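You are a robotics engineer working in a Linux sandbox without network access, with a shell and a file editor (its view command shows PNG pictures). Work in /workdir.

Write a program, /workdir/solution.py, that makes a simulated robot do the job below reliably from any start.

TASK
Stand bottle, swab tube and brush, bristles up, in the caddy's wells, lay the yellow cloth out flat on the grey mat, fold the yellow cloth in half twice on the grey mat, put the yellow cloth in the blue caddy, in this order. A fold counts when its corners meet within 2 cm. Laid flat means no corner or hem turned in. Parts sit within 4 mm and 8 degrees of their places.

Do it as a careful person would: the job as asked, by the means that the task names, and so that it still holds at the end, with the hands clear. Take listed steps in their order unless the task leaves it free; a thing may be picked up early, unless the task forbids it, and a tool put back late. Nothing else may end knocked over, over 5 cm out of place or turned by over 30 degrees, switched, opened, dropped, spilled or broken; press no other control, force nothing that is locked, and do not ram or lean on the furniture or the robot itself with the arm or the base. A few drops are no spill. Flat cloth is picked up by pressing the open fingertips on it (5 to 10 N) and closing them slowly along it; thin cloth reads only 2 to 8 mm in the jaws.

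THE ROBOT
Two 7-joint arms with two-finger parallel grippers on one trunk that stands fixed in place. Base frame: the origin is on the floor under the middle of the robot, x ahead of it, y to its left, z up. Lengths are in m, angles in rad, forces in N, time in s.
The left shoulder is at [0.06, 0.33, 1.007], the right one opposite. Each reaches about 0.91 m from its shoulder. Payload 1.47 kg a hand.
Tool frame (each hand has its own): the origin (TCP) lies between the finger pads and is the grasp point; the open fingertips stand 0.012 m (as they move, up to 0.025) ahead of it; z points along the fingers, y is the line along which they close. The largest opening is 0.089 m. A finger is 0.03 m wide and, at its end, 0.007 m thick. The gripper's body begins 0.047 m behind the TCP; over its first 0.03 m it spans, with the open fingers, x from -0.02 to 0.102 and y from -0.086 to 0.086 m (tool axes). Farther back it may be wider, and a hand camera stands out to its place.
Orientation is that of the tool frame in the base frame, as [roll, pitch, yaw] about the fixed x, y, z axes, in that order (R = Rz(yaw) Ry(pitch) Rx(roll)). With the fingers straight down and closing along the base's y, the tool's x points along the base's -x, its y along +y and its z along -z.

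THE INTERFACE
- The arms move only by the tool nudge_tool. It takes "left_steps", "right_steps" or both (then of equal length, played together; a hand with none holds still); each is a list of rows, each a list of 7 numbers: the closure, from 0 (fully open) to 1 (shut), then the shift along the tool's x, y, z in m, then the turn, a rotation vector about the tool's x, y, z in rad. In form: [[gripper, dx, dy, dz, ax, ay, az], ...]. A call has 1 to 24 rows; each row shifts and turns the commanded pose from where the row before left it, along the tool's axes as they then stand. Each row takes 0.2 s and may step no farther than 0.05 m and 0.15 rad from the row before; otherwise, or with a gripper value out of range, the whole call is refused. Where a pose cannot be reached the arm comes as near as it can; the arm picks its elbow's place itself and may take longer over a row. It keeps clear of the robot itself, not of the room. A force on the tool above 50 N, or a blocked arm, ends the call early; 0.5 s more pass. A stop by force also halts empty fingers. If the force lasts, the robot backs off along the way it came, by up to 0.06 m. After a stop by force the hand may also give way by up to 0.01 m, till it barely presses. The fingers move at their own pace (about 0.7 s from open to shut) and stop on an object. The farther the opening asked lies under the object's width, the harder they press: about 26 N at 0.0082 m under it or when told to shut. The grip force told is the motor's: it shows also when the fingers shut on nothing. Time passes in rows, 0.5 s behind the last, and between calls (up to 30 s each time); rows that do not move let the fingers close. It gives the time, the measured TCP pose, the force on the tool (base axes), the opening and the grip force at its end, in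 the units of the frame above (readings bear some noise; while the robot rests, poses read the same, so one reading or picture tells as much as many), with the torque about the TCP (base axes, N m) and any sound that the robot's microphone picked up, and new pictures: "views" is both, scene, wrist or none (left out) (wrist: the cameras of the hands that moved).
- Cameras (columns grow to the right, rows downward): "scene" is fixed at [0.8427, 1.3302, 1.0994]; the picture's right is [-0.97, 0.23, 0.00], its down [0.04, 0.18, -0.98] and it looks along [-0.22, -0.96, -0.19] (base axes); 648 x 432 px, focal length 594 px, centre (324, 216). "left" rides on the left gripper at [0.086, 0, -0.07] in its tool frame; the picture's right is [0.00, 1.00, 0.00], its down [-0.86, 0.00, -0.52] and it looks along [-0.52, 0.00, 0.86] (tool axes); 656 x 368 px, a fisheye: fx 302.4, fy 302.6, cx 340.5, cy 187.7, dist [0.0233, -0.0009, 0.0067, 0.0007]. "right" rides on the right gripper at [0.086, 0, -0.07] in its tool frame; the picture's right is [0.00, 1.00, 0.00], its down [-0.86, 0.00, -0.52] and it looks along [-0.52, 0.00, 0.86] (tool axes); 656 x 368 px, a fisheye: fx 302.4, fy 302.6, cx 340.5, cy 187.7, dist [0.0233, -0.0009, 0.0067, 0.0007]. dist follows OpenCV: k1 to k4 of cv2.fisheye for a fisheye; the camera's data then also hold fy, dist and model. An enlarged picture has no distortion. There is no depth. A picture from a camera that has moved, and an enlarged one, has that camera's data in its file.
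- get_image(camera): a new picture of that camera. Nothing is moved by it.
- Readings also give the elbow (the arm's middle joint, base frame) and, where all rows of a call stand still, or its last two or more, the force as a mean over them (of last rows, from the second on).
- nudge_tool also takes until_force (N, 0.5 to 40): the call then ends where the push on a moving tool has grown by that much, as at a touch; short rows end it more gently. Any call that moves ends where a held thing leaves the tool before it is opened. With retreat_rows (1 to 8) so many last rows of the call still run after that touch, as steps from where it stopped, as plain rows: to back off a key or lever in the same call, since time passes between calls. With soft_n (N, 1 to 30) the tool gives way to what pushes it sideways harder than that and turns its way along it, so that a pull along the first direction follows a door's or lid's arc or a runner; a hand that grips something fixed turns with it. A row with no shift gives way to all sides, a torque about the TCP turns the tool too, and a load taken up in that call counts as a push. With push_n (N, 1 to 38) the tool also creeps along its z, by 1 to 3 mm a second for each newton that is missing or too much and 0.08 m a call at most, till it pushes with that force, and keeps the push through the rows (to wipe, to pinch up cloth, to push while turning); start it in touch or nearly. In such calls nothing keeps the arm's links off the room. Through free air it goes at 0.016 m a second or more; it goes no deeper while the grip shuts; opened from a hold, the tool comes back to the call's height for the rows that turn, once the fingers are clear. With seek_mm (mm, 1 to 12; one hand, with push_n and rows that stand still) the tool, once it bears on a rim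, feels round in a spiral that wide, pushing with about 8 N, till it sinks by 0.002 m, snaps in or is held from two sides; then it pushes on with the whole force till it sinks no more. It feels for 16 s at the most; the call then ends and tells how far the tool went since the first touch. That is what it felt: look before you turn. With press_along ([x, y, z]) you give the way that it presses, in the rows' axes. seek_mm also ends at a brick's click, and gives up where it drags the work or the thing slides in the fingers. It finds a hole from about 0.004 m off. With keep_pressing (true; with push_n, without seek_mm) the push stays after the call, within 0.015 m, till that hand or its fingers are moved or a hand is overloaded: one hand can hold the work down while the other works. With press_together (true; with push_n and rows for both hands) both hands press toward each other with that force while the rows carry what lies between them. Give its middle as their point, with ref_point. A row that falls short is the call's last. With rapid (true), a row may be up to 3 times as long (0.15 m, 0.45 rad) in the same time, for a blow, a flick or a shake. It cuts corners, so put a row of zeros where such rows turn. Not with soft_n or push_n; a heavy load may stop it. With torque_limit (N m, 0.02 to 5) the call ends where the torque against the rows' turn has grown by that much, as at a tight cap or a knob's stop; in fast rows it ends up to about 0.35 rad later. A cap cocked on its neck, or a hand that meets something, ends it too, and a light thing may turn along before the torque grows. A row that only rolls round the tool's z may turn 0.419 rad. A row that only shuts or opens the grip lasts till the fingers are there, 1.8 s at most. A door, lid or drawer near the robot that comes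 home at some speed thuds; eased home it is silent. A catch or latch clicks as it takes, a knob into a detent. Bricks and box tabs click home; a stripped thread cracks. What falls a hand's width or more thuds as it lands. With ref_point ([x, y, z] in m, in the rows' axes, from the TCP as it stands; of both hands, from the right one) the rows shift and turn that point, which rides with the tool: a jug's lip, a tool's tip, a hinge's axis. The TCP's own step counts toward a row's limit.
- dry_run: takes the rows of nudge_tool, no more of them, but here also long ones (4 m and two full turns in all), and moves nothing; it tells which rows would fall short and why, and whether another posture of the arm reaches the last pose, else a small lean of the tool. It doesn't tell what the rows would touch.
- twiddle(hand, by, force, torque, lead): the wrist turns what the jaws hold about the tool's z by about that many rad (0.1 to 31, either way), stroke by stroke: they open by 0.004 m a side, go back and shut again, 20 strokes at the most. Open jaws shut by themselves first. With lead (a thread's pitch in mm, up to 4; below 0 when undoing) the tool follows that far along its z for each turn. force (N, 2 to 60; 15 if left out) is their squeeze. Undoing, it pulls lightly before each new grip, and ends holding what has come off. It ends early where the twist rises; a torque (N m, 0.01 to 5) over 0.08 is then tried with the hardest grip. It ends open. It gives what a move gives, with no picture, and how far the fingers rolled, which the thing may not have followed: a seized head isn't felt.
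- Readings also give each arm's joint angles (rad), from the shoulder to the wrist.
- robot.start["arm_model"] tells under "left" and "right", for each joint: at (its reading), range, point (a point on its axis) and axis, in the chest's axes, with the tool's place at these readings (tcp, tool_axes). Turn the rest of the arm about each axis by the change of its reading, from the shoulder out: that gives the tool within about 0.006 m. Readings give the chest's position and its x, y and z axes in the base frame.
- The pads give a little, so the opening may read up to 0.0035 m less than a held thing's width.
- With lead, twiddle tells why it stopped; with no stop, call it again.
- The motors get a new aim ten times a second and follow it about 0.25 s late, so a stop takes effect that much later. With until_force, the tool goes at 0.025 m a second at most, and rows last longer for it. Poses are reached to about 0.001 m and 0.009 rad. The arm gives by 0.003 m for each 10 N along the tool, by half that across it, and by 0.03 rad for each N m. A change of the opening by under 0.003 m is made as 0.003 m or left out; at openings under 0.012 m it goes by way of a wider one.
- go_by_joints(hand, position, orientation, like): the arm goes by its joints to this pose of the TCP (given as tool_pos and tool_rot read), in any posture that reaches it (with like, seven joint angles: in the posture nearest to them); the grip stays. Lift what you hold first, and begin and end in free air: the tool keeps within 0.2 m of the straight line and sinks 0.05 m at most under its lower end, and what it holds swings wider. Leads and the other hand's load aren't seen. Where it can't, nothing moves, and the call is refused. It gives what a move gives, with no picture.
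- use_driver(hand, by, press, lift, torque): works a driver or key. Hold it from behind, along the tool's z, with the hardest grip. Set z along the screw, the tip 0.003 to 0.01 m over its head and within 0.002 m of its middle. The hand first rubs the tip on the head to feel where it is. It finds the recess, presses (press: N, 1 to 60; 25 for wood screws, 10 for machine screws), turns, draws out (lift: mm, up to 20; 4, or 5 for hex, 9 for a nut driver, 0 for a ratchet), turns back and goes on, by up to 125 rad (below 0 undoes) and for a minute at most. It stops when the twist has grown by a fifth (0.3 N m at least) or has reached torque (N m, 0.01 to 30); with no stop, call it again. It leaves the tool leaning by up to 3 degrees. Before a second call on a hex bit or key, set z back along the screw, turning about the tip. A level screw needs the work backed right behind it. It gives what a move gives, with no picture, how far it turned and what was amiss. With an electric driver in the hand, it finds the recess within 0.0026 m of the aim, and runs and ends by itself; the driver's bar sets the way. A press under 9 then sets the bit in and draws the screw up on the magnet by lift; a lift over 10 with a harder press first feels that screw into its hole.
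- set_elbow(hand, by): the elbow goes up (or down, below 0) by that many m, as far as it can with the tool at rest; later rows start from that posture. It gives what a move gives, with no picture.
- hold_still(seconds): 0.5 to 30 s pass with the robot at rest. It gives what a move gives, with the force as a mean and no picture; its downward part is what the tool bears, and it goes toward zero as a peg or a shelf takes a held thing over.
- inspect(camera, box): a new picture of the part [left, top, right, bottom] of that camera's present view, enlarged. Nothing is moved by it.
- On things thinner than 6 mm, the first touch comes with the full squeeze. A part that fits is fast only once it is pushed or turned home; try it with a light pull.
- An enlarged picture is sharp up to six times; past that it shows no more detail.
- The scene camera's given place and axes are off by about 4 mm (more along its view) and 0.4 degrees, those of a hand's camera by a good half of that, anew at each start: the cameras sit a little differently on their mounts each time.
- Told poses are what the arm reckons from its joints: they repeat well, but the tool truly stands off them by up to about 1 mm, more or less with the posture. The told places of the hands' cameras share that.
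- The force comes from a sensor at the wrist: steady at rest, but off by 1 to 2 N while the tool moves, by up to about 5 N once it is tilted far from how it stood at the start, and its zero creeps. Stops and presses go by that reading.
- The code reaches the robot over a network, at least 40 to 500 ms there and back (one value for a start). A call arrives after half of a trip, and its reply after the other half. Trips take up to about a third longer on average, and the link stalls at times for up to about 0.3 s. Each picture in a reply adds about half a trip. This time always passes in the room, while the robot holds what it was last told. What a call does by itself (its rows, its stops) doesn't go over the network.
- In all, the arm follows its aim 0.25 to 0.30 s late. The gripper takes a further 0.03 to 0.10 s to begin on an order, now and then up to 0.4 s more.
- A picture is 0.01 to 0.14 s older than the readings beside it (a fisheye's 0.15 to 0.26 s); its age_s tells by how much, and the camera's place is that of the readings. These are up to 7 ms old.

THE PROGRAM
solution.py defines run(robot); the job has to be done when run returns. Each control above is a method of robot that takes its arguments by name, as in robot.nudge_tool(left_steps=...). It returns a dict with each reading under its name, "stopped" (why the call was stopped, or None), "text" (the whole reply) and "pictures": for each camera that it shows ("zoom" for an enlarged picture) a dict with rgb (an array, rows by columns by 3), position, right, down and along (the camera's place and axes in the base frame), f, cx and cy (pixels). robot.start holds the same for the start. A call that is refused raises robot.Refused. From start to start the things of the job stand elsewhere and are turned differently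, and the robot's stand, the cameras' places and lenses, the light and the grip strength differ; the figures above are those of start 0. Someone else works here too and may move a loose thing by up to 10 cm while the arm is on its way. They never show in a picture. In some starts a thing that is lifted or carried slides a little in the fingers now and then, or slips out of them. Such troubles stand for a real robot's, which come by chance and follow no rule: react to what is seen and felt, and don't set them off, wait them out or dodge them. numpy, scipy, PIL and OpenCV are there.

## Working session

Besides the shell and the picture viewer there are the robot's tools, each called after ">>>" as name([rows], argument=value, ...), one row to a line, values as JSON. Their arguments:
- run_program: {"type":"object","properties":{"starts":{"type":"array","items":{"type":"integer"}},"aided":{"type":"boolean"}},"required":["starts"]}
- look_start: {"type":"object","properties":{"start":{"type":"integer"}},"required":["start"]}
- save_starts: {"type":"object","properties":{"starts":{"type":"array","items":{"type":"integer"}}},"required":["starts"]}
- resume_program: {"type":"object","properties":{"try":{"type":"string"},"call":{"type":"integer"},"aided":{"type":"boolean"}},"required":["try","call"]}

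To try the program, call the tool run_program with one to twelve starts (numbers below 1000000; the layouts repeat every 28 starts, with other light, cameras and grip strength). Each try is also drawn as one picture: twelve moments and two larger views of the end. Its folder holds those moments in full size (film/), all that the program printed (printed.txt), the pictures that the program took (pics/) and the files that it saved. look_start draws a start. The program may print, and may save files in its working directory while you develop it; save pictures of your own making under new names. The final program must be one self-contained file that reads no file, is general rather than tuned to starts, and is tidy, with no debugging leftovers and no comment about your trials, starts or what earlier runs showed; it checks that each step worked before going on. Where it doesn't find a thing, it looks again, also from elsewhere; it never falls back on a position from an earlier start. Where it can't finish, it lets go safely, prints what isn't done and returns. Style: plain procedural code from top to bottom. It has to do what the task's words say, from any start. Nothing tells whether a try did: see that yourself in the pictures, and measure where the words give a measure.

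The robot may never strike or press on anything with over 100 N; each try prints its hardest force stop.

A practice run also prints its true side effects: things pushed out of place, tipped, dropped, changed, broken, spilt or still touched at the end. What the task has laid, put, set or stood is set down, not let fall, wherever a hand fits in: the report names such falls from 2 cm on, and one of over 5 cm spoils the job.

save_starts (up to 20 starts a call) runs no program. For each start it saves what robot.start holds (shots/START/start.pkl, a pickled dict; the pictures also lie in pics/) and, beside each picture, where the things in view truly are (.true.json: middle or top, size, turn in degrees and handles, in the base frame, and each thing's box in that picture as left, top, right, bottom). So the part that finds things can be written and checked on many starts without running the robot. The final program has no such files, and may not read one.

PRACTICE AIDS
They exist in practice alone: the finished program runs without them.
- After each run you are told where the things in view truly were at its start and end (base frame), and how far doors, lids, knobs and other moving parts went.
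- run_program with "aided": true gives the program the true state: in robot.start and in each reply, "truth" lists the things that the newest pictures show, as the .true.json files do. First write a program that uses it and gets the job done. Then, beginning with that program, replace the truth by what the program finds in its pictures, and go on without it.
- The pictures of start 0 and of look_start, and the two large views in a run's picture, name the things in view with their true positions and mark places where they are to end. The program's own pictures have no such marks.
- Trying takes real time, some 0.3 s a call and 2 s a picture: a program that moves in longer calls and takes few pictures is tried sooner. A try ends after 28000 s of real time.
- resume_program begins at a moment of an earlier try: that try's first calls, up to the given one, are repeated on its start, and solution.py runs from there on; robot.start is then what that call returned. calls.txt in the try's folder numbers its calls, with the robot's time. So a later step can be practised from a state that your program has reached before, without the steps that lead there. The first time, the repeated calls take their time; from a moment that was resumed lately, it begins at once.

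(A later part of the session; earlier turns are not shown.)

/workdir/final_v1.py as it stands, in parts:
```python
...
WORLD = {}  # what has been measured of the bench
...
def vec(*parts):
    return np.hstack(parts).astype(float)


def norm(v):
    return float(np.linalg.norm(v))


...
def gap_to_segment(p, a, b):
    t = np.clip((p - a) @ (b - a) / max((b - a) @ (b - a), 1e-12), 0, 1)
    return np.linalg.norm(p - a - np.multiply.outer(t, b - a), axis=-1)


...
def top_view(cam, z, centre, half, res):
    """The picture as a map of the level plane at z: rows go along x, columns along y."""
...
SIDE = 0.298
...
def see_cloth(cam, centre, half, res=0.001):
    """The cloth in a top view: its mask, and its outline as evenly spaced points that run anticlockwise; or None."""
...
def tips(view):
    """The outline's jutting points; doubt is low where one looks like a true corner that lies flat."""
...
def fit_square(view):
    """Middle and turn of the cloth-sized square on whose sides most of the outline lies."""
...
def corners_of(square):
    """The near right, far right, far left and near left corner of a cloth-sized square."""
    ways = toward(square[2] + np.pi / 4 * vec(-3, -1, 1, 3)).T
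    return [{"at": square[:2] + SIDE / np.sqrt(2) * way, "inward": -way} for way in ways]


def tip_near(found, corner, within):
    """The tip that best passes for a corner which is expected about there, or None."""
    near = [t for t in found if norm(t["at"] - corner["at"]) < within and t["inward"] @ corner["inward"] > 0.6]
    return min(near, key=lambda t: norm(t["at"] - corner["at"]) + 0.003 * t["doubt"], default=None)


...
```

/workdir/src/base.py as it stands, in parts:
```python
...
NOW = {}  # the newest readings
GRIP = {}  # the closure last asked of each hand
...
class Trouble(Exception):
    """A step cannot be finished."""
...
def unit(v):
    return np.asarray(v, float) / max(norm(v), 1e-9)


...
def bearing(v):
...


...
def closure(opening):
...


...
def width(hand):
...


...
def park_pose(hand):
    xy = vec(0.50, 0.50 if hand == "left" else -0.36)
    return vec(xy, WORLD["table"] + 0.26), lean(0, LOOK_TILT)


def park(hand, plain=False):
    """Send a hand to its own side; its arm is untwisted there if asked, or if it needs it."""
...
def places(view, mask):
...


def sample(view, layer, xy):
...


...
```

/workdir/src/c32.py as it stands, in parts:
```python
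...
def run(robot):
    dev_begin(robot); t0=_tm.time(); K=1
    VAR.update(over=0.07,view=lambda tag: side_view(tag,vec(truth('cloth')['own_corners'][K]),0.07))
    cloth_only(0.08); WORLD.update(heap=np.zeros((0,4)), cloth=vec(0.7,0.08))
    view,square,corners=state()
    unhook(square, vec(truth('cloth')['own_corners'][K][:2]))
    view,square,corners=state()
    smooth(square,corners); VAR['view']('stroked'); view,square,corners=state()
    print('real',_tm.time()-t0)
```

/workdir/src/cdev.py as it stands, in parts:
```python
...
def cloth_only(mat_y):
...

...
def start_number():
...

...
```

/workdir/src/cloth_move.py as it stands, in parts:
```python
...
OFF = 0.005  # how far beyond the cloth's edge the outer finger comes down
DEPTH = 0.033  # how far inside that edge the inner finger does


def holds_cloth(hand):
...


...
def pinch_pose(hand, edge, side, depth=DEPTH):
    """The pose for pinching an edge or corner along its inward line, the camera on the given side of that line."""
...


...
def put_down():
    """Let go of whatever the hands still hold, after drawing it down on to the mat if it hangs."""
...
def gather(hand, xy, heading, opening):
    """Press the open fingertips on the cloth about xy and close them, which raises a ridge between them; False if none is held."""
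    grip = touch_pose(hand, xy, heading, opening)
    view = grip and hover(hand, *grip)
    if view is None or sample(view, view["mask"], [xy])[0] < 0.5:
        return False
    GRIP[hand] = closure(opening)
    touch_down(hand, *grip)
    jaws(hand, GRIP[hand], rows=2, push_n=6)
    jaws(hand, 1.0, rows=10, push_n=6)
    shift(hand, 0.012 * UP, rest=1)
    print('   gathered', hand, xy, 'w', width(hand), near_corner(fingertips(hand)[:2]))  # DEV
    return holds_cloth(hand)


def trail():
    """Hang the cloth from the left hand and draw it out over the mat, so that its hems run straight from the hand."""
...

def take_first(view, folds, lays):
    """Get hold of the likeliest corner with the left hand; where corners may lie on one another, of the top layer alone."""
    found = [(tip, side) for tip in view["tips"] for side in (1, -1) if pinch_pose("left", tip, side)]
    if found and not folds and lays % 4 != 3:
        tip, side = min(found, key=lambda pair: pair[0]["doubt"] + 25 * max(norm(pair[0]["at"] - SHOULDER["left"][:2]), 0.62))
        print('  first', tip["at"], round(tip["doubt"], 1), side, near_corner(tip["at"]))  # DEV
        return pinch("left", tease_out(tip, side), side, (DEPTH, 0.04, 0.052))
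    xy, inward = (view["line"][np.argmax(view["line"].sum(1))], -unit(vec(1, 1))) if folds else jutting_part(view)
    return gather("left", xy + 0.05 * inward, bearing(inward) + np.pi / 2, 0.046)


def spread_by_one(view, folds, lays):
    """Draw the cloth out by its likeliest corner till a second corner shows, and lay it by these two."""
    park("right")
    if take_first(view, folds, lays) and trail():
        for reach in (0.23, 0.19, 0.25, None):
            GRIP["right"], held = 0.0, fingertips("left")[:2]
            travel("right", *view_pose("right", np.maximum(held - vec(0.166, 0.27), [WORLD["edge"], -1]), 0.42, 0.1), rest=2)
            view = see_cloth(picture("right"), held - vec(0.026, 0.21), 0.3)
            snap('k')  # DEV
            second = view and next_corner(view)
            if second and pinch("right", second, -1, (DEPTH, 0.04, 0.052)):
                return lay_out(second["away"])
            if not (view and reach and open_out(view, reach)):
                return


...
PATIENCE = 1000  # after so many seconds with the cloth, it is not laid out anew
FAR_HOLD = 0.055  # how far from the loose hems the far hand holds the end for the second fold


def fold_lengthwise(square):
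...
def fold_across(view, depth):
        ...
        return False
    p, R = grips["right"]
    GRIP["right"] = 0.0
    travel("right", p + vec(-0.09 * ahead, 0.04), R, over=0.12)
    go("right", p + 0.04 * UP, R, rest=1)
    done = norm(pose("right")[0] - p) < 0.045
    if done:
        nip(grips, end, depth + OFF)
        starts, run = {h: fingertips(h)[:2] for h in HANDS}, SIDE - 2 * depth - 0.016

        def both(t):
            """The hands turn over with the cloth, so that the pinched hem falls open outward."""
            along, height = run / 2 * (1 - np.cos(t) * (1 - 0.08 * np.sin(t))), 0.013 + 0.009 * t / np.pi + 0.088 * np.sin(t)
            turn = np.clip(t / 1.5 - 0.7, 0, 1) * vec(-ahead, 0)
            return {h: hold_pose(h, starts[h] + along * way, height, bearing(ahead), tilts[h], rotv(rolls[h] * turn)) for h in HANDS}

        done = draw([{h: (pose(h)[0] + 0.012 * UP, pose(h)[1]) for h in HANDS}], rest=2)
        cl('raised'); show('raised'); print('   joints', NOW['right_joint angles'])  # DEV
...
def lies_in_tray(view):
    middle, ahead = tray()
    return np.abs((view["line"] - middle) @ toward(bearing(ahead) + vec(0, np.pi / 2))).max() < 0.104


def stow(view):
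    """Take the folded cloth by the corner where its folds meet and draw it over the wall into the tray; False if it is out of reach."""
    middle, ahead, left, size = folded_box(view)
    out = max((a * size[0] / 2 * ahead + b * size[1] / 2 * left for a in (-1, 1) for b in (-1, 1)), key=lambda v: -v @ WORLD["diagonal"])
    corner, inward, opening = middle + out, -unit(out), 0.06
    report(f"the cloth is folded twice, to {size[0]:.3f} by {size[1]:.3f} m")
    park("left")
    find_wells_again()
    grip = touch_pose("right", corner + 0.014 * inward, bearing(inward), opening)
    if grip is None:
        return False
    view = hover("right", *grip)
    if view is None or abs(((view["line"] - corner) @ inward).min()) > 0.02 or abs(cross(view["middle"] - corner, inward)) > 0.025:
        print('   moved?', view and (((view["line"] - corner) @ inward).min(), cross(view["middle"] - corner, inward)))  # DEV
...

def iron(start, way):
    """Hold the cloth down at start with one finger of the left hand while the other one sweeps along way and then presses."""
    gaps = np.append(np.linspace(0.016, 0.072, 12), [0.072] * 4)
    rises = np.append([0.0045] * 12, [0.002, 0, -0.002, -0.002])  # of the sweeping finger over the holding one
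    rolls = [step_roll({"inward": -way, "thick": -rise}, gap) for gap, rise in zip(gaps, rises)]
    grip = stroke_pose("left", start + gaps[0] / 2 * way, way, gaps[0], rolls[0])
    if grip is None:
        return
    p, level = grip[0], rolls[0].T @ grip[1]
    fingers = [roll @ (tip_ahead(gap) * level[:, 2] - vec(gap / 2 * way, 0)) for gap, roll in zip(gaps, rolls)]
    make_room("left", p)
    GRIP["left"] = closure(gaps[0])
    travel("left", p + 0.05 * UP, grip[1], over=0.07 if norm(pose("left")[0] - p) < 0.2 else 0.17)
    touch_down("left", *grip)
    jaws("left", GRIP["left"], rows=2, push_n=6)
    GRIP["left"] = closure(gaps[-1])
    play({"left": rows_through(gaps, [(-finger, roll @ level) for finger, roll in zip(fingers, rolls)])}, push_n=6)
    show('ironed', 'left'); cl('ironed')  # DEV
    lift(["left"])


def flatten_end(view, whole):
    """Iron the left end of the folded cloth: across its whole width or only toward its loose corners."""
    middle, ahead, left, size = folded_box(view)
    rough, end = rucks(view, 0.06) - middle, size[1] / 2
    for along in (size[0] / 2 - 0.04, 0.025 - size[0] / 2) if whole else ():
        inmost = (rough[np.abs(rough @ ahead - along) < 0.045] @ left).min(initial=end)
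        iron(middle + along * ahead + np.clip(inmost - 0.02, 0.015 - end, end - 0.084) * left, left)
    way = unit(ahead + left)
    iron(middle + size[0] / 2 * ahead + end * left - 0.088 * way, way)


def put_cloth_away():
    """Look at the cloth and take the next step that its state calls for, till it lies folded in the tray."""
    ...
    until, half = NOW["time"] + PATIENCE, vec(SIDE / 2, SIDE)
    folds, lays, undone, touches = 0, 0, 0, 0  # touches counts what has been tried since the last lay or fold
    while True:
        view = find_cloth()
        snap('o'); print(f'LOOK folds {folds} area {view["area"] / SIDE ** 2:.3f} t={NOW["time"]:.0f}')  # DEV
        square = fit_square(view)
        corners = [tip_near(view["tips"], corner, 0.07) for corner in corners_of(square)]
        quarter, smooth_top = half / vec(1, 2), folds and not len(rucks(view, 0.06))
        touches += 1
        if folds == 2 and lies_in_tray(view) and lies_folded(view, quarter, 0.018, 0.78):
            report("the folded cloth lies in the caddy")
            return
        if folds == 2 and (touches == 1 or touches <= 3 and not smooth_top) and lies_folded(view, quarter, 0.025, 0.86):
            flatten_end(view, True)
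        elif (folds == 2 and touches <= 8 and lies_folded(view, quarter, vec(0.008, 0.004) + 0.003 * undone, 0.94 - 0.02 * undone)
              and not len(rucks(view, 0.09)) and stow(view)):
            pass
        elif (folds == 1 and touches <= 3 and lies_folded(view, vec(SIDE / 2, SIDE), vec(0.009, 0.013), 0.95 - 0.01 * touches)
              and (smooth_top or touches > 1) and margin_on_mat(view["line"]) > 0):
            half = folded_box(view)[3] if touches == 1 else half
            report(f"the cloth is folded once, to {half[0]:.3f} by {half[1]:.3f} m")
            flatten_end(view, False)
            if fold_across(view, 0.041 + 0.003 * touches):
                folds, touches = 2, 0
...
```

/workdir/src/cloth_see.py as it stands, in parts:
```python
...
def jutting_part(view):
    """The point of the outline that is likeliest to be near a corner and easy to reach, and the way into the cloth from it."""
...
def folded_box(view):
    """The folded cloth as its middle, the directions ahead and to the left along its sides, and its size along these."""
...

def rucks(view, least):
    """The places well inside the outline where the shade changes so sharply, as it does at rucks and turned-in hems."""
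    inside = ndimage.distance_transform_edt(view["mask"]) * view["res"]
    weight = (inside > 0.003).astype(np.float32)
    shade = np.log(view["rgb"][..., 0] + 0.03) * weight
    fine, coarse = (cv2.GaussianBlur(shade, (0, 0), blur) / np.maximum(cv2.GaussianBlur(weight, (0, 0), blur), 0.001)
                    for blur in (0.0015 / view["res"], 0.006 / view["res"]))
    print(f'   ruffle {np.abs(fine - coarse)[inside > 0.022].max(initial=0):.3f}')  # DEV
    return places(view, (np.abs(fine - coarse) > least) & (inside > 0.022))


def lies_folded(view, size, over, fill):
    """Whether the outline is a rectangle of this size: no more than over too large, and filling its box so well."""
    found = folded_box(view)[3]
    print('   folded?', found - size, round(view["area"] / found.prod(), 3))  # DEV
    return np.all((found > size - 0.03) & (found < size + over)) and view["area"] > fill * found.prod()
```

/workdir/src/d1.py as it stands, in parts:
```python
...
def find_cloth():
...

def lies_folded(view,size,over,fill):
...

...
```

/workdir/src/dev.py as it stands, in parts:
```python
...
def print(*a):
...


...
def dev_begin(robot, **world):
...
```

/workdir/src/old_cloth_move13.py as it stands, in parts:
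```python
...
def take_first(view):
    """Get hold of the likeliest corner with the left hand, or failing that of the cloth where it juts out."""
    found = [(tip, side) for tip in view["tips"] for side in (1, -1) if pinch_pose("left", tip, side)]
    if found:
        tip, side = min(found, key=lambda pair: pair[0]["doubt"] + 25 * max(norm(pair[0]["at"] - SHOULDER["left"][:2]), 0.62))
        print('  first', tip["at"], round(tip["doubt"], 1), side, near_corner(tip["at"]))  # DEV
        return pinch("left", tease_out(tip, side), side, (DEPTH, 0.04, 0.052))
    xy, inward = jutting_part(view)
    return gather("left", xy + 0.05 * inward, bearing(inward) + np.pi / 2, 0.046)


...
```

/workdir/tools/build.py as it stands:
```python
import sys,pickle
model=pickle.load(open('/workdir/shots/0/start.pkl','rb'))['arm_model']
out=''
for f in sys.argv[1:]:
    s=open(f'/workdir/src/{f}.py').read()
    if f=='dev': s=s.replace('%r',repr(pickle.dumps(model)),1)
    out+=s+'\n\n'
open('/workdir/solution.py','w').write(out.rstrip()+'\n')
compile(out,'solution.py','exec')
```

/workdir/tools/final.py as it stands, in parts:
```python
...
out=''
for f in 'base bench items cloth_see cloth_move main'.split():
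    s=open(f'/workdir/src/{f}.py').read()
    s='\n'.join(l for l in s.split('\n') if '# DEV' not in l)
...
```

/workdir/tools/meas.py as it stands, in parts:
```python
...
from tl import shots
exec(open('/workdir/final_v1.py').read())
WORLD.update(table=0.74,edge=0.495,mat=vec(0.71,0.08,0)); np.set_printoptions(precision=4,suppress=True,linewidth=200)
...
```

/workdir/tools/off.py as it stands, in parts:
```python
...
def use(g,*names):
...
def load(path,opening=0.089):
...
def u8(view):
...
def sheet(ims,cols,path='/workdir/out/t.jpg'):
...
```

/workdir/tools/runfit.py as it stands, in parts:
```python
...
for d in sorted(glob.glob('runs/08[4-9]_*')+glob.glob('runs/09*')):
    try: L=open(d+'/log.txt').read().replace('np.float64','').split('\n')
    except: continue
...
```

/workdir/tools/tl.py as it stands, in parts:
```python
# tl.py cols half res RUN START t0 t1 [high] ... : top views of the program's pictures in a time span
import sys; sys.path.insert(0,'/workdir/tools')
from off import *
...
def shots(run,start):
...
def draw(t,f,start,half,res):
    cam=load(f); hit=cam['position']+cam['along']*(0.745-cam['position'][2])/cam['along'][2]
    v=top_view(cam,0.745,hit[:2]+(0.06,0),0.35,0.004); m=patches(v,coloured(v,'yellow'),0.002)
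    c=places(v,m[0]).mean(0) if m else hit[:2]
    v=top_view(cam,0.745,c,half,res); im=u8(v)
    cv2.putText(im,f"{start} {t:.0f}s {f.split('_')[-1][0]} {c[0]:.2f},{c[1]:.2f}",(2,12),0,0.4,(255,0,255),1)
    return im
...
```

View /workdir/out/t.jpg

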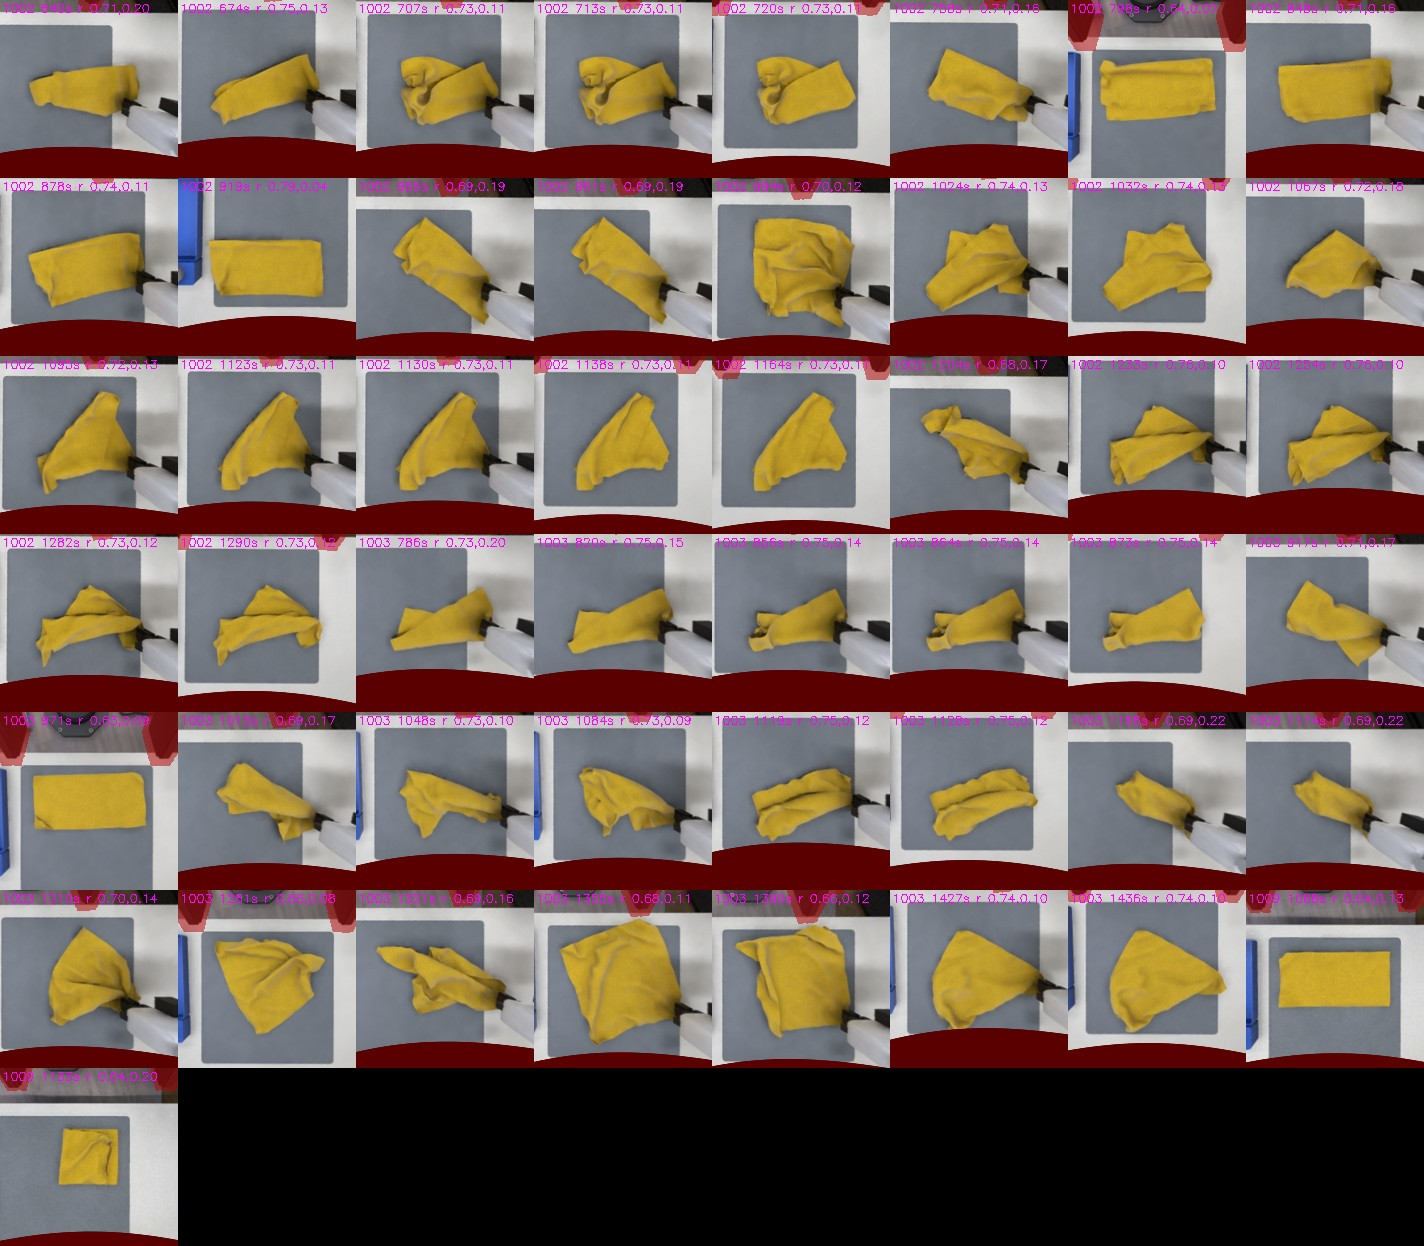

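```bash
cd /workdir && for d in runs/089_* runs/090_*; do awk -v d=$d '/LOOK folds [12]/{f=$3; l=NR} /gathered left/{ if (f && NR-l<8) {printf "%s folds %s %s | ", substr(d,6), f, $0; w=2} } /@[0-9]*k/{ if (w==2) {print $2,$3; w=0} } /LOOK folds 0/{f=0}' $d/log.txt; done | sed 's/np.float64//g' | cut -c1-150; ls runs/091_start1009/film; python3 tools/tl.py 6 0.3 0.003 091:1009:1130:1220:0
```

```text
090_start140 folds 2    gathered left [0.6819 0.1899] w 0.003 c2:19 | open 0.34
090_start141 folds 2    gathered left [ 0.6713 -0.1643] w 0.0035 c2:17 | open 0.26
090_start144 folds 1    gathered left [0.6769 0.1943] w 0.0029 c0:22 | open 0.31
090_start152 folds 2    gathered left [0.6794 0.1891] w 0.0024 c2:19 | open 0.42
090_start161 folds 2    gathered left [0.6753 0.1881] w 0.002 c2:21 | open 0.36
090_start162 folds 1    gathered left [0.6794 0.1947] w 0.002 c0:32 | open 0.36
090_start165 folds 1    gathered left [0.6764 0.1947] w 0.0032 c3:21 | open 0.27
090_start167 folds 2    gathered left [0.6795 0.2315] w 0.0019 c3:4 | open 0.38
00_0s.png
01_40s.png
02_80s.png
03_120s.png
04_191s.png
05_269s.png
06_423s.png
07_596s.png
08_783s.png
09_916s.png
10_1072s.png
11_1216s.png
```

View /workdir/runs/091_start1009/film.png

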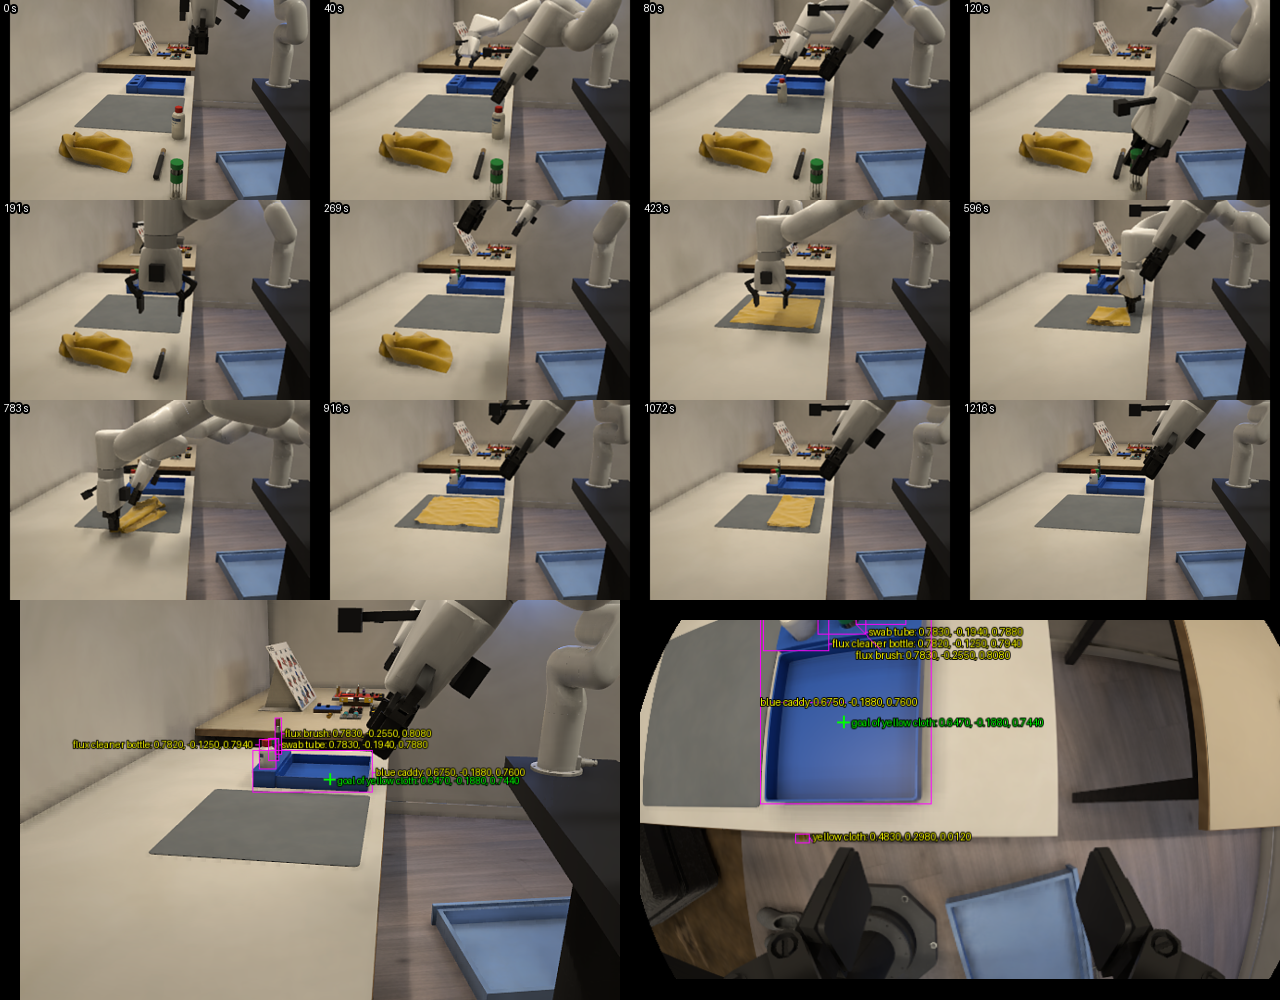

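```bash
cd /workdir && cat > tools/cz.py <<'E'
import sys; sys.path.insert(0,'/workdir/tools')
from off import *
from tl import shots
exec(open('/workdir/final_v1.py').read())
WORLD.update(table=0.74,edge=0.495,mat=vec(0.71,0.08,0)); np.set_printoptions(precision=3,suppress=True,linewidth=200)
ims=[]
for a in sys.argv[1:]:
  run,s,t0,t1=a.split(':')
  for t,f in shots(run,s):
    cam=load(f)
    if cam['position'][2]<1.17 or not float(t0)<=t<=float(t1): continue
    v=see_cloth(cam,cam['position'][:2]+(0.115,0),0.34)
    if v is None or v['area']<0.85*SIDE**2: continue
    sq=fit_square(v); T=tips(v); cs=corners_of(sq); tp=[tip_near(T,c,0.07) for c in cs]
    q=[u8(top_view(cam,0.743,c['at']+0.02*c['inward'],0.03,0.0007)) for c in cs]
    im=np.ascontiguousarray(np.vstack([np.hstack([q[0],q[3]]),np.hstack([q[1],q[2]])]))
    cv2.putText(im,f"{s} {t:.0f}",(50,90),0,0.4,(255,0,255),1); ims.append(im)
    gaps=[((v["line"] - c["at"]) @ c["inward"]).min() for c in cs]
    if None not in tp:
        at=np.array([x['at'] for x in tp]); sides=np.linalg.norm(at-np.roll(at,1,0),axis=1)
        dent=np.min([gap_to_segment(v["line"], at[k - 1], at[k]) for k in range(4)], 0).max()
        print(s,round(t),'gaps',np.round(np.array(gaps)*1000),'sides',round(np.abs(sides-SIDE).max()*1000),'dent',round(dent*1000,1),'skew',round(abs(norm(at[0] - at[2]) - norm(at[1] - at[3]))*1000),'doubt',[round(float(x['doubt']),1) for x in tp])
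    else: print(s,round(t),'gaps',np.round(np.array(gaps)*1000))
sheet(ims,8)
E
python3 tools/cz.py 091:1001:610:1160 091:1011:530:675 091:1006:300:515 091:1003:340:560 091:1010:260:455
```

```text
1001 617 gaps [13.  6. 13.  4.] sides 19 dent 15.1 skew 16 doubt [4.3, 2.1, 4.5, 1.3]
1001 642 gaps [14.  1. 15.  4.] sides 22 dent 18.1 skew 28 doubt [4.4, 2.0, 3.9, 0.9]
1001 688 gaps [13.  1. 16.  4.] sides 22 dent 18.8 skew 28 doubt [4.2, 0.9, 4.0, 1.1]
1001 713 gaps [14.  1. 14.  4.] sides 20 dent 18.4 skew 24 doubt [4.2, 2.2, 4.1, 1.3]
1001 760 gaps [13.  1. 16.  4.] sides 21 dent 18.0 skew 31 doubt [4.7, 1.7, 4.1, 0.8]
1001 781 gaps [ 8.  4. 17. -1.] sides 20 dent 19.8 skew 23 doubt [3.1, 1.5, 4.1, 1.4]
1001 803 gaps [10.  2. 14.  1.] sides 18 dent 19.1 skew 22 doubt [3.3, 1.9, 4.5, 1.4]
1001 827 gaps [11.  2. 17.  2.] sides 20 dent 16.3 skew 25 doubt [3.3, 2.5, 4.2, 1.0]
1001 868 gaps [11.  1. 15.  2.] sides 15 dent 15.5 skew 26 doubt [3.3, 2.3, 5.5, 1.2]
1001 889 gaps [ 8.  3. 13.  0.] sides 12 dent 8.4 skew 25 doubt [3.0, 1.9, 4.1, 1.4]
1001 952 gaps [22.  3. 18.  8.] sides 24 dent 18.8 skew 33 doubt [7.5, 2.3, 4.5, 2.2]
1001 977 gaps [16.  1. 14.  7.] sides 23 dent 18.7 skew 25 doubt [5.3, 2.5, 3.6, 2.1]
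1001 1020 gaps [14.  2. 12.  4.] sides 15 dent 13.1 skew 24 doubt [4.8, 2.1, 4.4, 1.4]
1001 1045 gaps [14.  1.  9.  6.] sides 19 dent 14.1 skew 17 doubt [5.2, 2.1, 3.9, 2.1]
1001 1088 gaps [14.  2. 10.  5.] sides 12 dent 8.7 skew 21 doubt [4.4, 2.1, 3.7, 1.5]
1001 1108 gaps [10.  2.  9.  1.] sides 12 dent 9.7 skew 20 doubt [3.8, 2.2, 3.5, 1.8]
1001 1132 gaps [11.  1.  8.  2.] sides 9 dent 10.3 skew 20 doubt [3.7, 2.3, 3.7, 1.3]
1001 1154 gaps [8. 2. 8. 0.] sides 8 dent 8.0 skew 13 doubt [3.1, 2.5, 3.5, 2.2]
1011 536 gaps [ 5. 23. 12. 16.] sides 33 dent 20.7 skew 26 doubt [2.4, 4.3, 3.9, 3.4]
1011 560 gaps [ 5. 21. 10. 11.] sides 30 dent 18.4 skew 12 doubt [2.6, 2.0, 4.9, 2.3]
1011 604 gaps [5. 2. 5. 7.] sides 9 dent 7.8 skew 1 doubt [2.2, 1.9, 2.9, 1.6]
1011 627 gaps [-0.  3.  6.  1.] sides 9 dent 7.1 skew 2 doubt [1.3, 1.8, 3.1, 0.8]
1011 672 gaps [1. 1. 5. 1.] sides 4 dent 5.1 skew 5 doubt [1.4, 1.6, 3.4, 0.8]
1006 406 gaps [ 9.  7. -0. 24.] sides 30 dent 23.4 skew 23 doubt [2.4, 0.9, 2.7, 3.2]
1006 434 gaps [ 3.  3. -0. 22.] sides 26 dent 21.7 skew 22 doubt [2.0, 0.8, 2.0, 4.0]
1006 482 gaps [ 3.  4. -0.  8.] sides 6 dent 6.4 skew 6 doubt [2.0, 1.1, 2.6, 2.6]
1006 510 gaps [ 3.  1. -0.  7.] sides 8 dent 5.5 skew 7 doubt [1.7, 1.1, 2.3, 2.3]
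1003 481 gaps [18.  7.  3. 15.] sides 21 dent 14.1 skew 3 doubt [4.0, 0.7, 2.1, 3.8]
1003 507 gaps [11.  5.  0. 15.] sides 12 dent 8.6 skew 8 doubt [2.6, 1.1, 1.3, 2.7]
1003 557 gaps [8. 4. 1. 9.] sides 8 dent 5.9 skew 9 doubt [2.1, 0.9, 1.8, 2.8]
1010 390 gaps [16.  4.  6. 22.] sides 22 dent 19.4 skew 7 doubt [3.8, 0.9, 1.2, 5.6]
1010 409 gaps [ 3.  4.  5. 13.] sides 16 dent 16.4 skew 14 doubt [1.5, 1.0, 0.9, 4.7]
1010 452 gaps [3. 3. 5. 8.] sides 9 dent 6.0 skew 7 doubt [1.0, 1.1, 0.6, 2.1]
```

View /workdir/out/t.jpg

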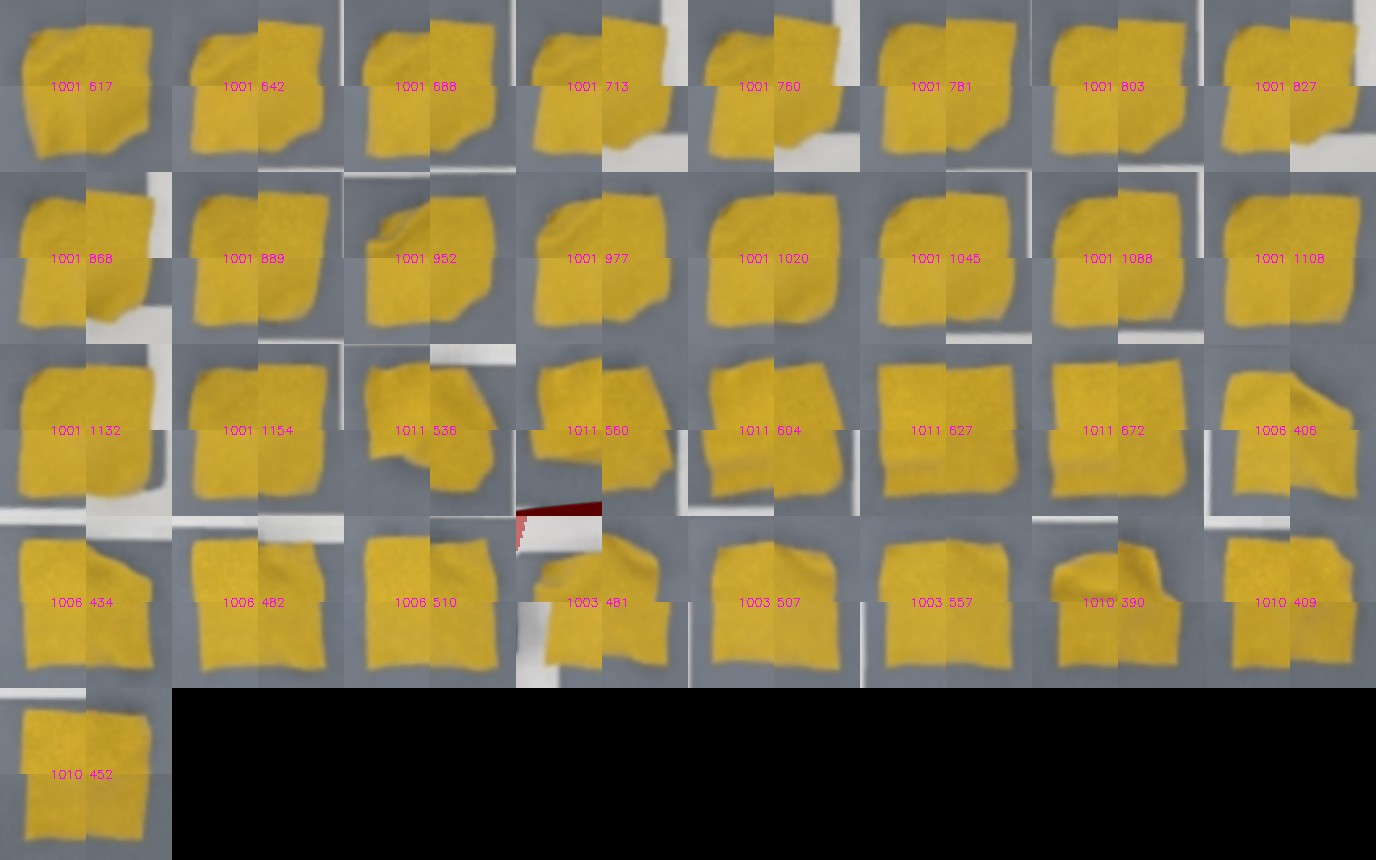

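```bash
cd /workdir && python3 - <<'E'
def edit(f,*pairs):
    p=f'src/{f}.py'; s=open(p).read()
    for a,b in pairs:
        assert s.count(a)==1,(f,a,s.count(a))
        s=s.replace(a,b)
    open(p,'w').write(s)
s=open('src/cloth_see.py').read()
a=s.index('def rucks'); b=s.index('def lies_folded')
s=s[:a]+'''def relief(view):
    """How much brighter each place of the cloth is than what lies round it, and how far inside the outline it is."""
    inside = ndimage.distance_transform_edt(view["mask"]) * view["res"]
    weight = (inside > 0.003).astype(np.float32)
    shade = np.log(view["rgb"][..., 0] + 0.03) * weight
    fine, coarse = (cv2.GaussianBlur(shade, (0, 0), blur) / np.maximum(cv2.GaussianBlur(weight, (0, 0), blur), 0.001)
                    for blur in (0.0015 / view["res"], 0.006 / view["res"]))
    return fine - coarse, inside


def rucks(view, least):
    """The places well inside the outline where the shade changes so sharply, as it does at rucks and turned-in hems."""
    contrast, inside = relief(view)
    return places(view, (np.abs(contrast) > least) & (inside > 0.022))


def shortfall(view):
    """How far the upper half's hem, a dark line across the twice folded cloth, lies short of the left end; 0 if none shows."""
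    middle, ahead, left, size = folded_box(view)
    backs = np.arange(0.008, 0.06, 0.001)
    grid = middle + np.linspace(-0.06, 0.06, 25)[:, None, None] * ahead + (size[1] / 2 - backs)[:, None] * left
    dark = -sample(view, relief(view)[0], grid)
    at = backs[dark.argmax(1)]
    print(f'   hem {np.median(at):.3f} dark {np.median(dark.max(1)):.3f} scatter {np.median(np.abs(at - np.median(at))):.3f}')  # DEV
    return np.median(at) if np.median(dark.max(1)) > 0.025 and np.median(np.abs(at - np.median(at))) < 0.004 else 0.0


'''+s[b:]
open('src/cloth_see.py','w').write(s)
E
cat > tools/meas2.py <<'E'
import sys,pickle; sys.path.insert(0,'/workdir/tools')
from off import *
from tl import shots
use(globals(),'base','bench','items','cloth_see')
WORLD.update(table=0.74,edge=0.495,mat=vec(0.71,0.08,0))
def one(tag,cam,t=None):
    v=see_cloth(cam,cam['position'][:2]+(0.115,0),0.34)
    if v is None: return
    m,a,l,size=folded_box(v)
    if size.max()<0.19 and size.min()>0.13 and m[1]>0 and v['area']/size.prod()>0.88:
        tr=''
        if t: c=np.array(t['own_corners']); tr=np.round((c[:,1]-c[:,1].max())*1000)
        print(tag,f'{size[1]:.3f}',tr,end=''); shortfall(v)
for s in range(1001,1013):
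    for t,f in shots('091',s):
        cam=load(f)
        if cam['position'][2]>1.17 and t>300: one(f'{s} {t:.0f}',cam)
for f in sorted(glob.glob('/workdir/runs/090_*/snap_*o.pkl')):
    cam,t=pickle.load(open(f,'rb'))[:2]; one(f[-22:-4].replace('/snap',''),cam,t)
E
python3 tools/meas2.py
```

```text
1001 1274 0.167    hem 0.040 dark 0.059 scatter 0.004
1001 1321 0.168    hem 0.035 dark 0.030 scatter 0.003
1001 1369 0.168    hem 0.033 dark 0.030 scatter 0.003
1001 1414 0.169    hem 0.033 dark 0.059 scatter 0.001
1002 520 0.154    hem 0.033 dark 0.068 scatter 0.001
1002 563 0.163    hem 0.011 dark 0.023 scatter 0.003
1002 605 0.163    hem 0.011 dark 0.018 scatter 0.003
1003 695 0.152    hem 0.009 dark 0.078 scatter 0.001
1003 745 0.155    hem 0.011 dark 0.012 scatter 0.003
1004 513 0.153    hem 0.017 dark 0.102 scatter 0.003
1004 558 0.152    hem 0.027 dark 0.011 scatter 0.019
1005 552 0.150    hem 0.037 dark 0.063 scatter 0.016
1005 602 0.149    hem 0.008 dark 0.021 scatter 0.000
1006 651 0.154    hem 0.008 dark 0.027 scatter 0.000
1006 702 0.155    hem 0.028 dark 0.008 scatter 0.015
1007 531 0.151    hem 0.020 dark 0.119 scatter 0.002
1007 581 0.150    hem 0.040 dark 0.006 scatter 0.013
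1007 631 0.150    hem 0.036 dark 0.010 scatter 0.013
1007 685 0.150    hem 0.033 dark 0.009 scatter 0.014
1008 523 0.151    hem 0.020 dark 0.070 scatter 0.003
1008 571 0.149    hem 0.011 dark 0.017 scatter 0.003
1009 527 0.149    hem 0.025 dark 0.042 scatter 0.003
1009 574 0.149    hem 0.010 dark 0.021 scatter 0.002
1009 1133 0.160    hem 0.028 dark 0.152 scatter 0.003
1010 578 0.150    hem 0.050 dark 0.059 scatter 0.005
1010 622 0.153    hem 0.008 dark 0.016 scatter 0.000
1011 804 0.156    hem 0.029 dark 0.062 scatter 0.004
1011 852 0.155    hem 0.014 dark 0.029 scatter 0.003
1012 817 0.149    hem 0.027 dark 0.054 scatter 0.014
1012 861 0.150    hem 0.024 dark 0.011 scatter 0.016
_start140_08o 0.151 [ -1.   0. -27.   0.]   hem 0.012 dark 0.082 scatter 0.001
_start140_09o 0.152 [ -4.   0. -14.  -3.]   hem 0.012 dark 0.024 scatter 0.004
_start141_09o 0.149 [ -1.   0. -13.  -3.]   hem 0.016 dark 0.079 scatter 0.003
_start141_10o 0.149 [-1.  0. -7. -3.]   hem 0.008 dark 0.030 scatter 0.000
_start144_20o 0.152 [-18. -17.   0.  -4.]   hem 0.014 dark 0.047 scatter 0.002
_start144_21o 0.152 [-9. -5.  0. -4.]   hem 0.008 dark 0.023 scatter 0.000
_start145_12o 0.150 [ -2.   0. -64.   0.]   hem 0.032 dark 0.068 scatter 0.017
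_start145_13o 0.151 [-4.  0. -7. -3.]   hem 0.025 dark 0.011 scatter 0.010
_start147_08o 0.149 [  0.  -6. -22.  -2.]   hem 0.021 dark 0.148 scatter 0.002
_start147_09o 0.149 [  0.  -5. -12.  -2.]   hem 0.011 dark 0.063 scatter 0.001
_start152_12o 0.152 [  0.  -3. -22.  -5.]   hem 0.031 dark 0.057 scatter 0.004
_start152_13o 0.152 [  0.  -3. -13.  -5.]   hem 0.010 dark 0.020 scatter 0.002
_start155_09o 0.150 [  0. -10. -21.  -3.]   hem 0.026 dark 0.123 scatter 0.001
_start155_10o 0.150 [  0. -11. -16.  -4.]   hem 0.015 dark 0.087 scatter 0.001
_start159_08o 0.149 [  0.  -2. -11.  -2.]   hem 0.013 dark 0.055 scatter 0.001
_start159_09o 0.150 [ 0. -1. -3. -2.]   hem 0.028 dark 0.011 scatter 0.016
_start161_12o 0.155 [  0. -28. -30.  -3.]   hem 0.031 dark 0.105 scatter 0.001
_start161_13o 0.155 [  0. -21. -24.  -3.]   hem 0.021 dark 0.060 scatter 0.001
_start161_14o 0.155 [  0. -21. -24.  -2.]   hem 0.021 dark 0.080 scatter 0.000
_start161_15o 0.156 [  0. -21. -25.  -3.]   hem 0.020 dark 0.073 scatter 0.000
_start165_29o 0.157 [  0.  -9. -32.  -1.]   hem 0.026 dark 0.057 scatter 0.003
_start165_30o 0.153 [  0.  -7. -23.  -1.]   hem 0.016 dark 0.033 scatter 0.001
_start167_12o 0.152 [  0. -10. -43. -26.]   hem 0.026 dark 0.054 scatter 0.008
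_start167_13o 0.151 [  0.  -3. -11. -27.]   hem 0.008 dark 0.043 scatter 0.000
_start167_24o 0.152 [ -7. -30.   0.  -4.]   hem 0.018 dark 0.057 scatter 0.006
```

```bash
cd /workdir && cat src/d1.py && python3 - <<'E'
def edit(f,*pairs):
    p=f'src/{f}.py'; s=open(p).read()
    for a,b in pairs:
        assert s.count(a)==1,(f,a,s.count(a))
        s=s.replace(a,b)
    open(p,'w').write(s)
edit('base',('xy = vec(0.50, 0.50 if hand == "left" else -0.36)','xy = vec(0.62, 0.5) if hand == "left" else vec(0.5, -0.36)'))
edit('cloth_move',
('SIDE - 2 * depth - 0.016\n','SIDE - 2 * depth - BEND\n'),
('''for the second fold
''','''for the second fold
BEND = 0.014  # how much of the cloth's length that fold and the grip take up
'''),
('.max() < 0.104','.max() < 0.115'),
('''def iron(start, way):
    """Hold the cloth down at start with one finger of the left hand while the other one sweeps along way and then presses."""
    gaps = np.append(np.linspace(0.016, 0.072, 12), [0.072] * 4)
    rises = np.append([0.0045] * 12, [0.002, 0, -0.002, -0.002])  # of the sweeping finger over the holding one
''','''def hold_and_stroke(start, way, gaps, rises, force=6):
    """Hold the cloth down at start with one finger of the left hand while the other one goes to these gaps along way and rises."""
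'''),
('''rows=2, push_n=6)
    GRIP["left"] = closure(gaps[-1])''','''rows=2, push_n=force)
    GRIP["left"] = closure(gaps[-1])'''),
('''zip(fingers, rolls)])}, push_n=6)''','''zip(fingers, rolls)])}, push_n=force)'''),
('''def flatten_end(view, whole):''','''def iron(start, way):
    """Sweep the rucks out from start along way, and press at the end."""
    hold_and_stroke(start, way, np.append(np.linspace(0.016, 0.072, 12), [0.072] * 4), np.append([0.0045] * 12, [0.002, 0, -0.002, -0.002]))


def draw_upper_half(view, by):
    """Hold the lower half of the twice folded cloth at its bare end and draw the upper half so far toward that end."""
    middle, _, left, size = folded_box(view)
    gaps = np.linspace(0.078, 0.078 - by, int(by / 0.004) + 1)
    hold_and_stroke(middle + (size[1] / 2 - 0.005) * left, -left, gaps, np.full(len(gaps), 0.0015))


def flatten_end(view, whole):'''),
('''        touches += 1
        if folds == 2 and lies_in_tray''','''        short = min(shortfall(view), 2 * (folded_box(view)[3] - quarter)[1] + 0.014) if folds == 2 else 0.0
        touches += 1
        if folds == 2 and lies_in_tray'''),
('''        if folds == 2 and (touches == 1 or touches <= 3 and not smooth_top) and lies_folded(view, quarter, 0.025, 0.86):
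''','''        if short > 0.013 and 1 < touches <= 5 and lies_folded(view, quarter, 0.025, 0.86):
            draw_upper_half(view, short - 0.004)
        elif folds == 2 and (touches == 1 or touches <= 4 and not smooth_top) and lies_folded(view, quarter, 0.025, 0.86):
'''),
('''lies_folded(view, quarter, vec(0.008, 0.004) + 0.003 * undone, 0.94 - 0.02 * undone)
              and not len(rucks(view, 0.09)) and stow(view)):''','''lies_folded(view, quarter, 0.01 + 0.002 * undone, 0.93 - 0.02 * undone)
              and short < 0.019 and not len(rucks(view, 0.09)) and stow(view)):'''),
('''def take_first(view, folds, lays):
    """Get hold of the likeliest corner with the left hand; where corners may lie on one another, of the top layer alone."""
    found = [(tip, side) for tip in view["tips"] for side in (1, -1) if pinch_pose("left", tip, side)]
    if found and not folds and lays % 4 != 3:
''','''def take_top_layer(view):
    """Get hold of a folded cloth's top layer near its loose corners; where more layers come along, draw them out and try again."""
    inward = -unit(vec(1, 1))
    for opening in (0.046, 0.032, 0.04, 0.028):
        xy = view["line"][np.argmin(view["line"] @ inward)] + 0.05 * inward
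        if gather("left", xy, bearing(inward) + np.pi / 2, opening) and (width("left") < ONE_LAYER or not trail()):
            break
        put_down()
        view = find_cloth()
    return holds_cloth("left")


def take_first(view, lays):
    """Get hold of the likeliest corner with the left hand; now and then of the top layer alone, as corners may lie on one another."""
    found = [(tip, side) for tip in view["tips"] for side in (1, -1) if pinch_pose("left", tip, side)]
    if found and lays % 4 != 3:
'''),
('''    xy, inward = (view["line"][np.argmax(view["line"].sum(1))], -unit(vec(1, 1))) if folds else jutting_part(view)
''','''    xy, inward = jutting_part(view)
'''),
('''    if take_first(view, folds, lays) and trail():''','''    if (take_top_layer(view) if folds else take_first(view, lays)) and trail():'''),
('''DEPTH = 0.033  # how far inside that edge the inner finger does
''','''DEPTH = 0.033  # how far inside that edge the inner finger does
ONE_LAYER = 0.0027  # the jaws read less than this on a ridge of a single layer
'''))
E
```

```text
def dev_setup(robot):
    VAR.update(t0=_tm.time(), limit=900, force=0)

def dev_end():
    cl('end'); print('real', _tm.time()-VAR['t0'], 'sim', NOW['time'])

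_find_cloth,_lies_folded,_run,_stow=find_cloth,lies_folded,run,stow
def find_cloth():
    if NOW['time']>VAR['limit']: raise Trouble('dev limit')
    return _find_cloth()

def lies_folded(view,size,over,fill):
    ok=_lies_folded(view,size,over,fill)
    if VAR['force']==1 or VAR['force']==2 and size[1]<0.2 and fill>0.9:
        VAR['force']=0; print('FORCED'); return False
    return ok

def run(robot):
    dev_begin(robot); dev_setup(robot)
    try: n=start_number()
    except Exception: n=-1
    if n not in (0,12,27,4,22,25): return _run(robot)
    cloth_only(0); VAR.update(force=2 if n in (0,12,27) else 1, limit=820); print(n,VAR)
    park('left',True); park('right',True)
    try:
        put_cloth_away()
    except Trouble as e:
        print('TROUBLE',e)
    dev_end()
```

```bash
cd /workdir && cat > src/d2.py <<'E'
def dev_setup(robot):
    VAR.update(t0=_tm.time(), limit=500, force=0)

def dev_end():
    cl('end'); print('real', _tm.time()-VAR['t0'], 'sim', NOW['time'])

_find_cloth,_lies_folded=find_cloth,lies_folded
def find_cloth():
    if NOW['time']>VAR['limit']: raise Trouble('dev limit')
    return _find_cloth()

def lies_folded(view,size,over,fill):
    ok=_lies_folded(view,size,over,fill)
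    if VAR['force']==1:
        VAR['force']=0; print('FORCED'); return False
    return ok

def draw_upper_half(view, by):
    along,force,rise=VAR['ways'][0]; VAR['ways']=VAR['ways'][1:]+VAR['ways'][:1]
    print('PULL',round(by,3),along,force,rise)
    middle, ahead, left, size = folded_box(view)
    gaps = np.linspace(0.078, 0.078 - by, int(by / 0.004) + 1)
    hold_and_stroke(middle + along*ahead + (size[1] / 2 - 0.005) * left, -left, gaps, np.full(len(gaps), rise), force)

def run(robot):
    global BEND
    dev_begin(robot); dev_setup(robot)
    n=start_number(); cloth_only(0)
    ways=[(0,6,0.0015),(-0.03,6,0.0015),(0,3.5,0.002),(0.02,6,0.003),(0,10,0.001)]
    VAR.update(ways=ways[n%5:]+ways[:n%5], force=int(n in (9,14)), limit=470 if n in (9,14) else 520); BEND=0.034 if n%2 else 0.042; print(n,VAR,BEND)
    park('left',True); park('right',True)
    try:
        put_cloth_away()
    except Trouble as e:
        print('TROUBLE',e)
    dev_end()
E
python3 tools/final.py && python3 tools/build.py base bench items cloth_see cloth_move main dev cdev d2; python3 -c "import solution"
```

```text
undefined set()
unused {'_'}
1853 lines; longest 140
```

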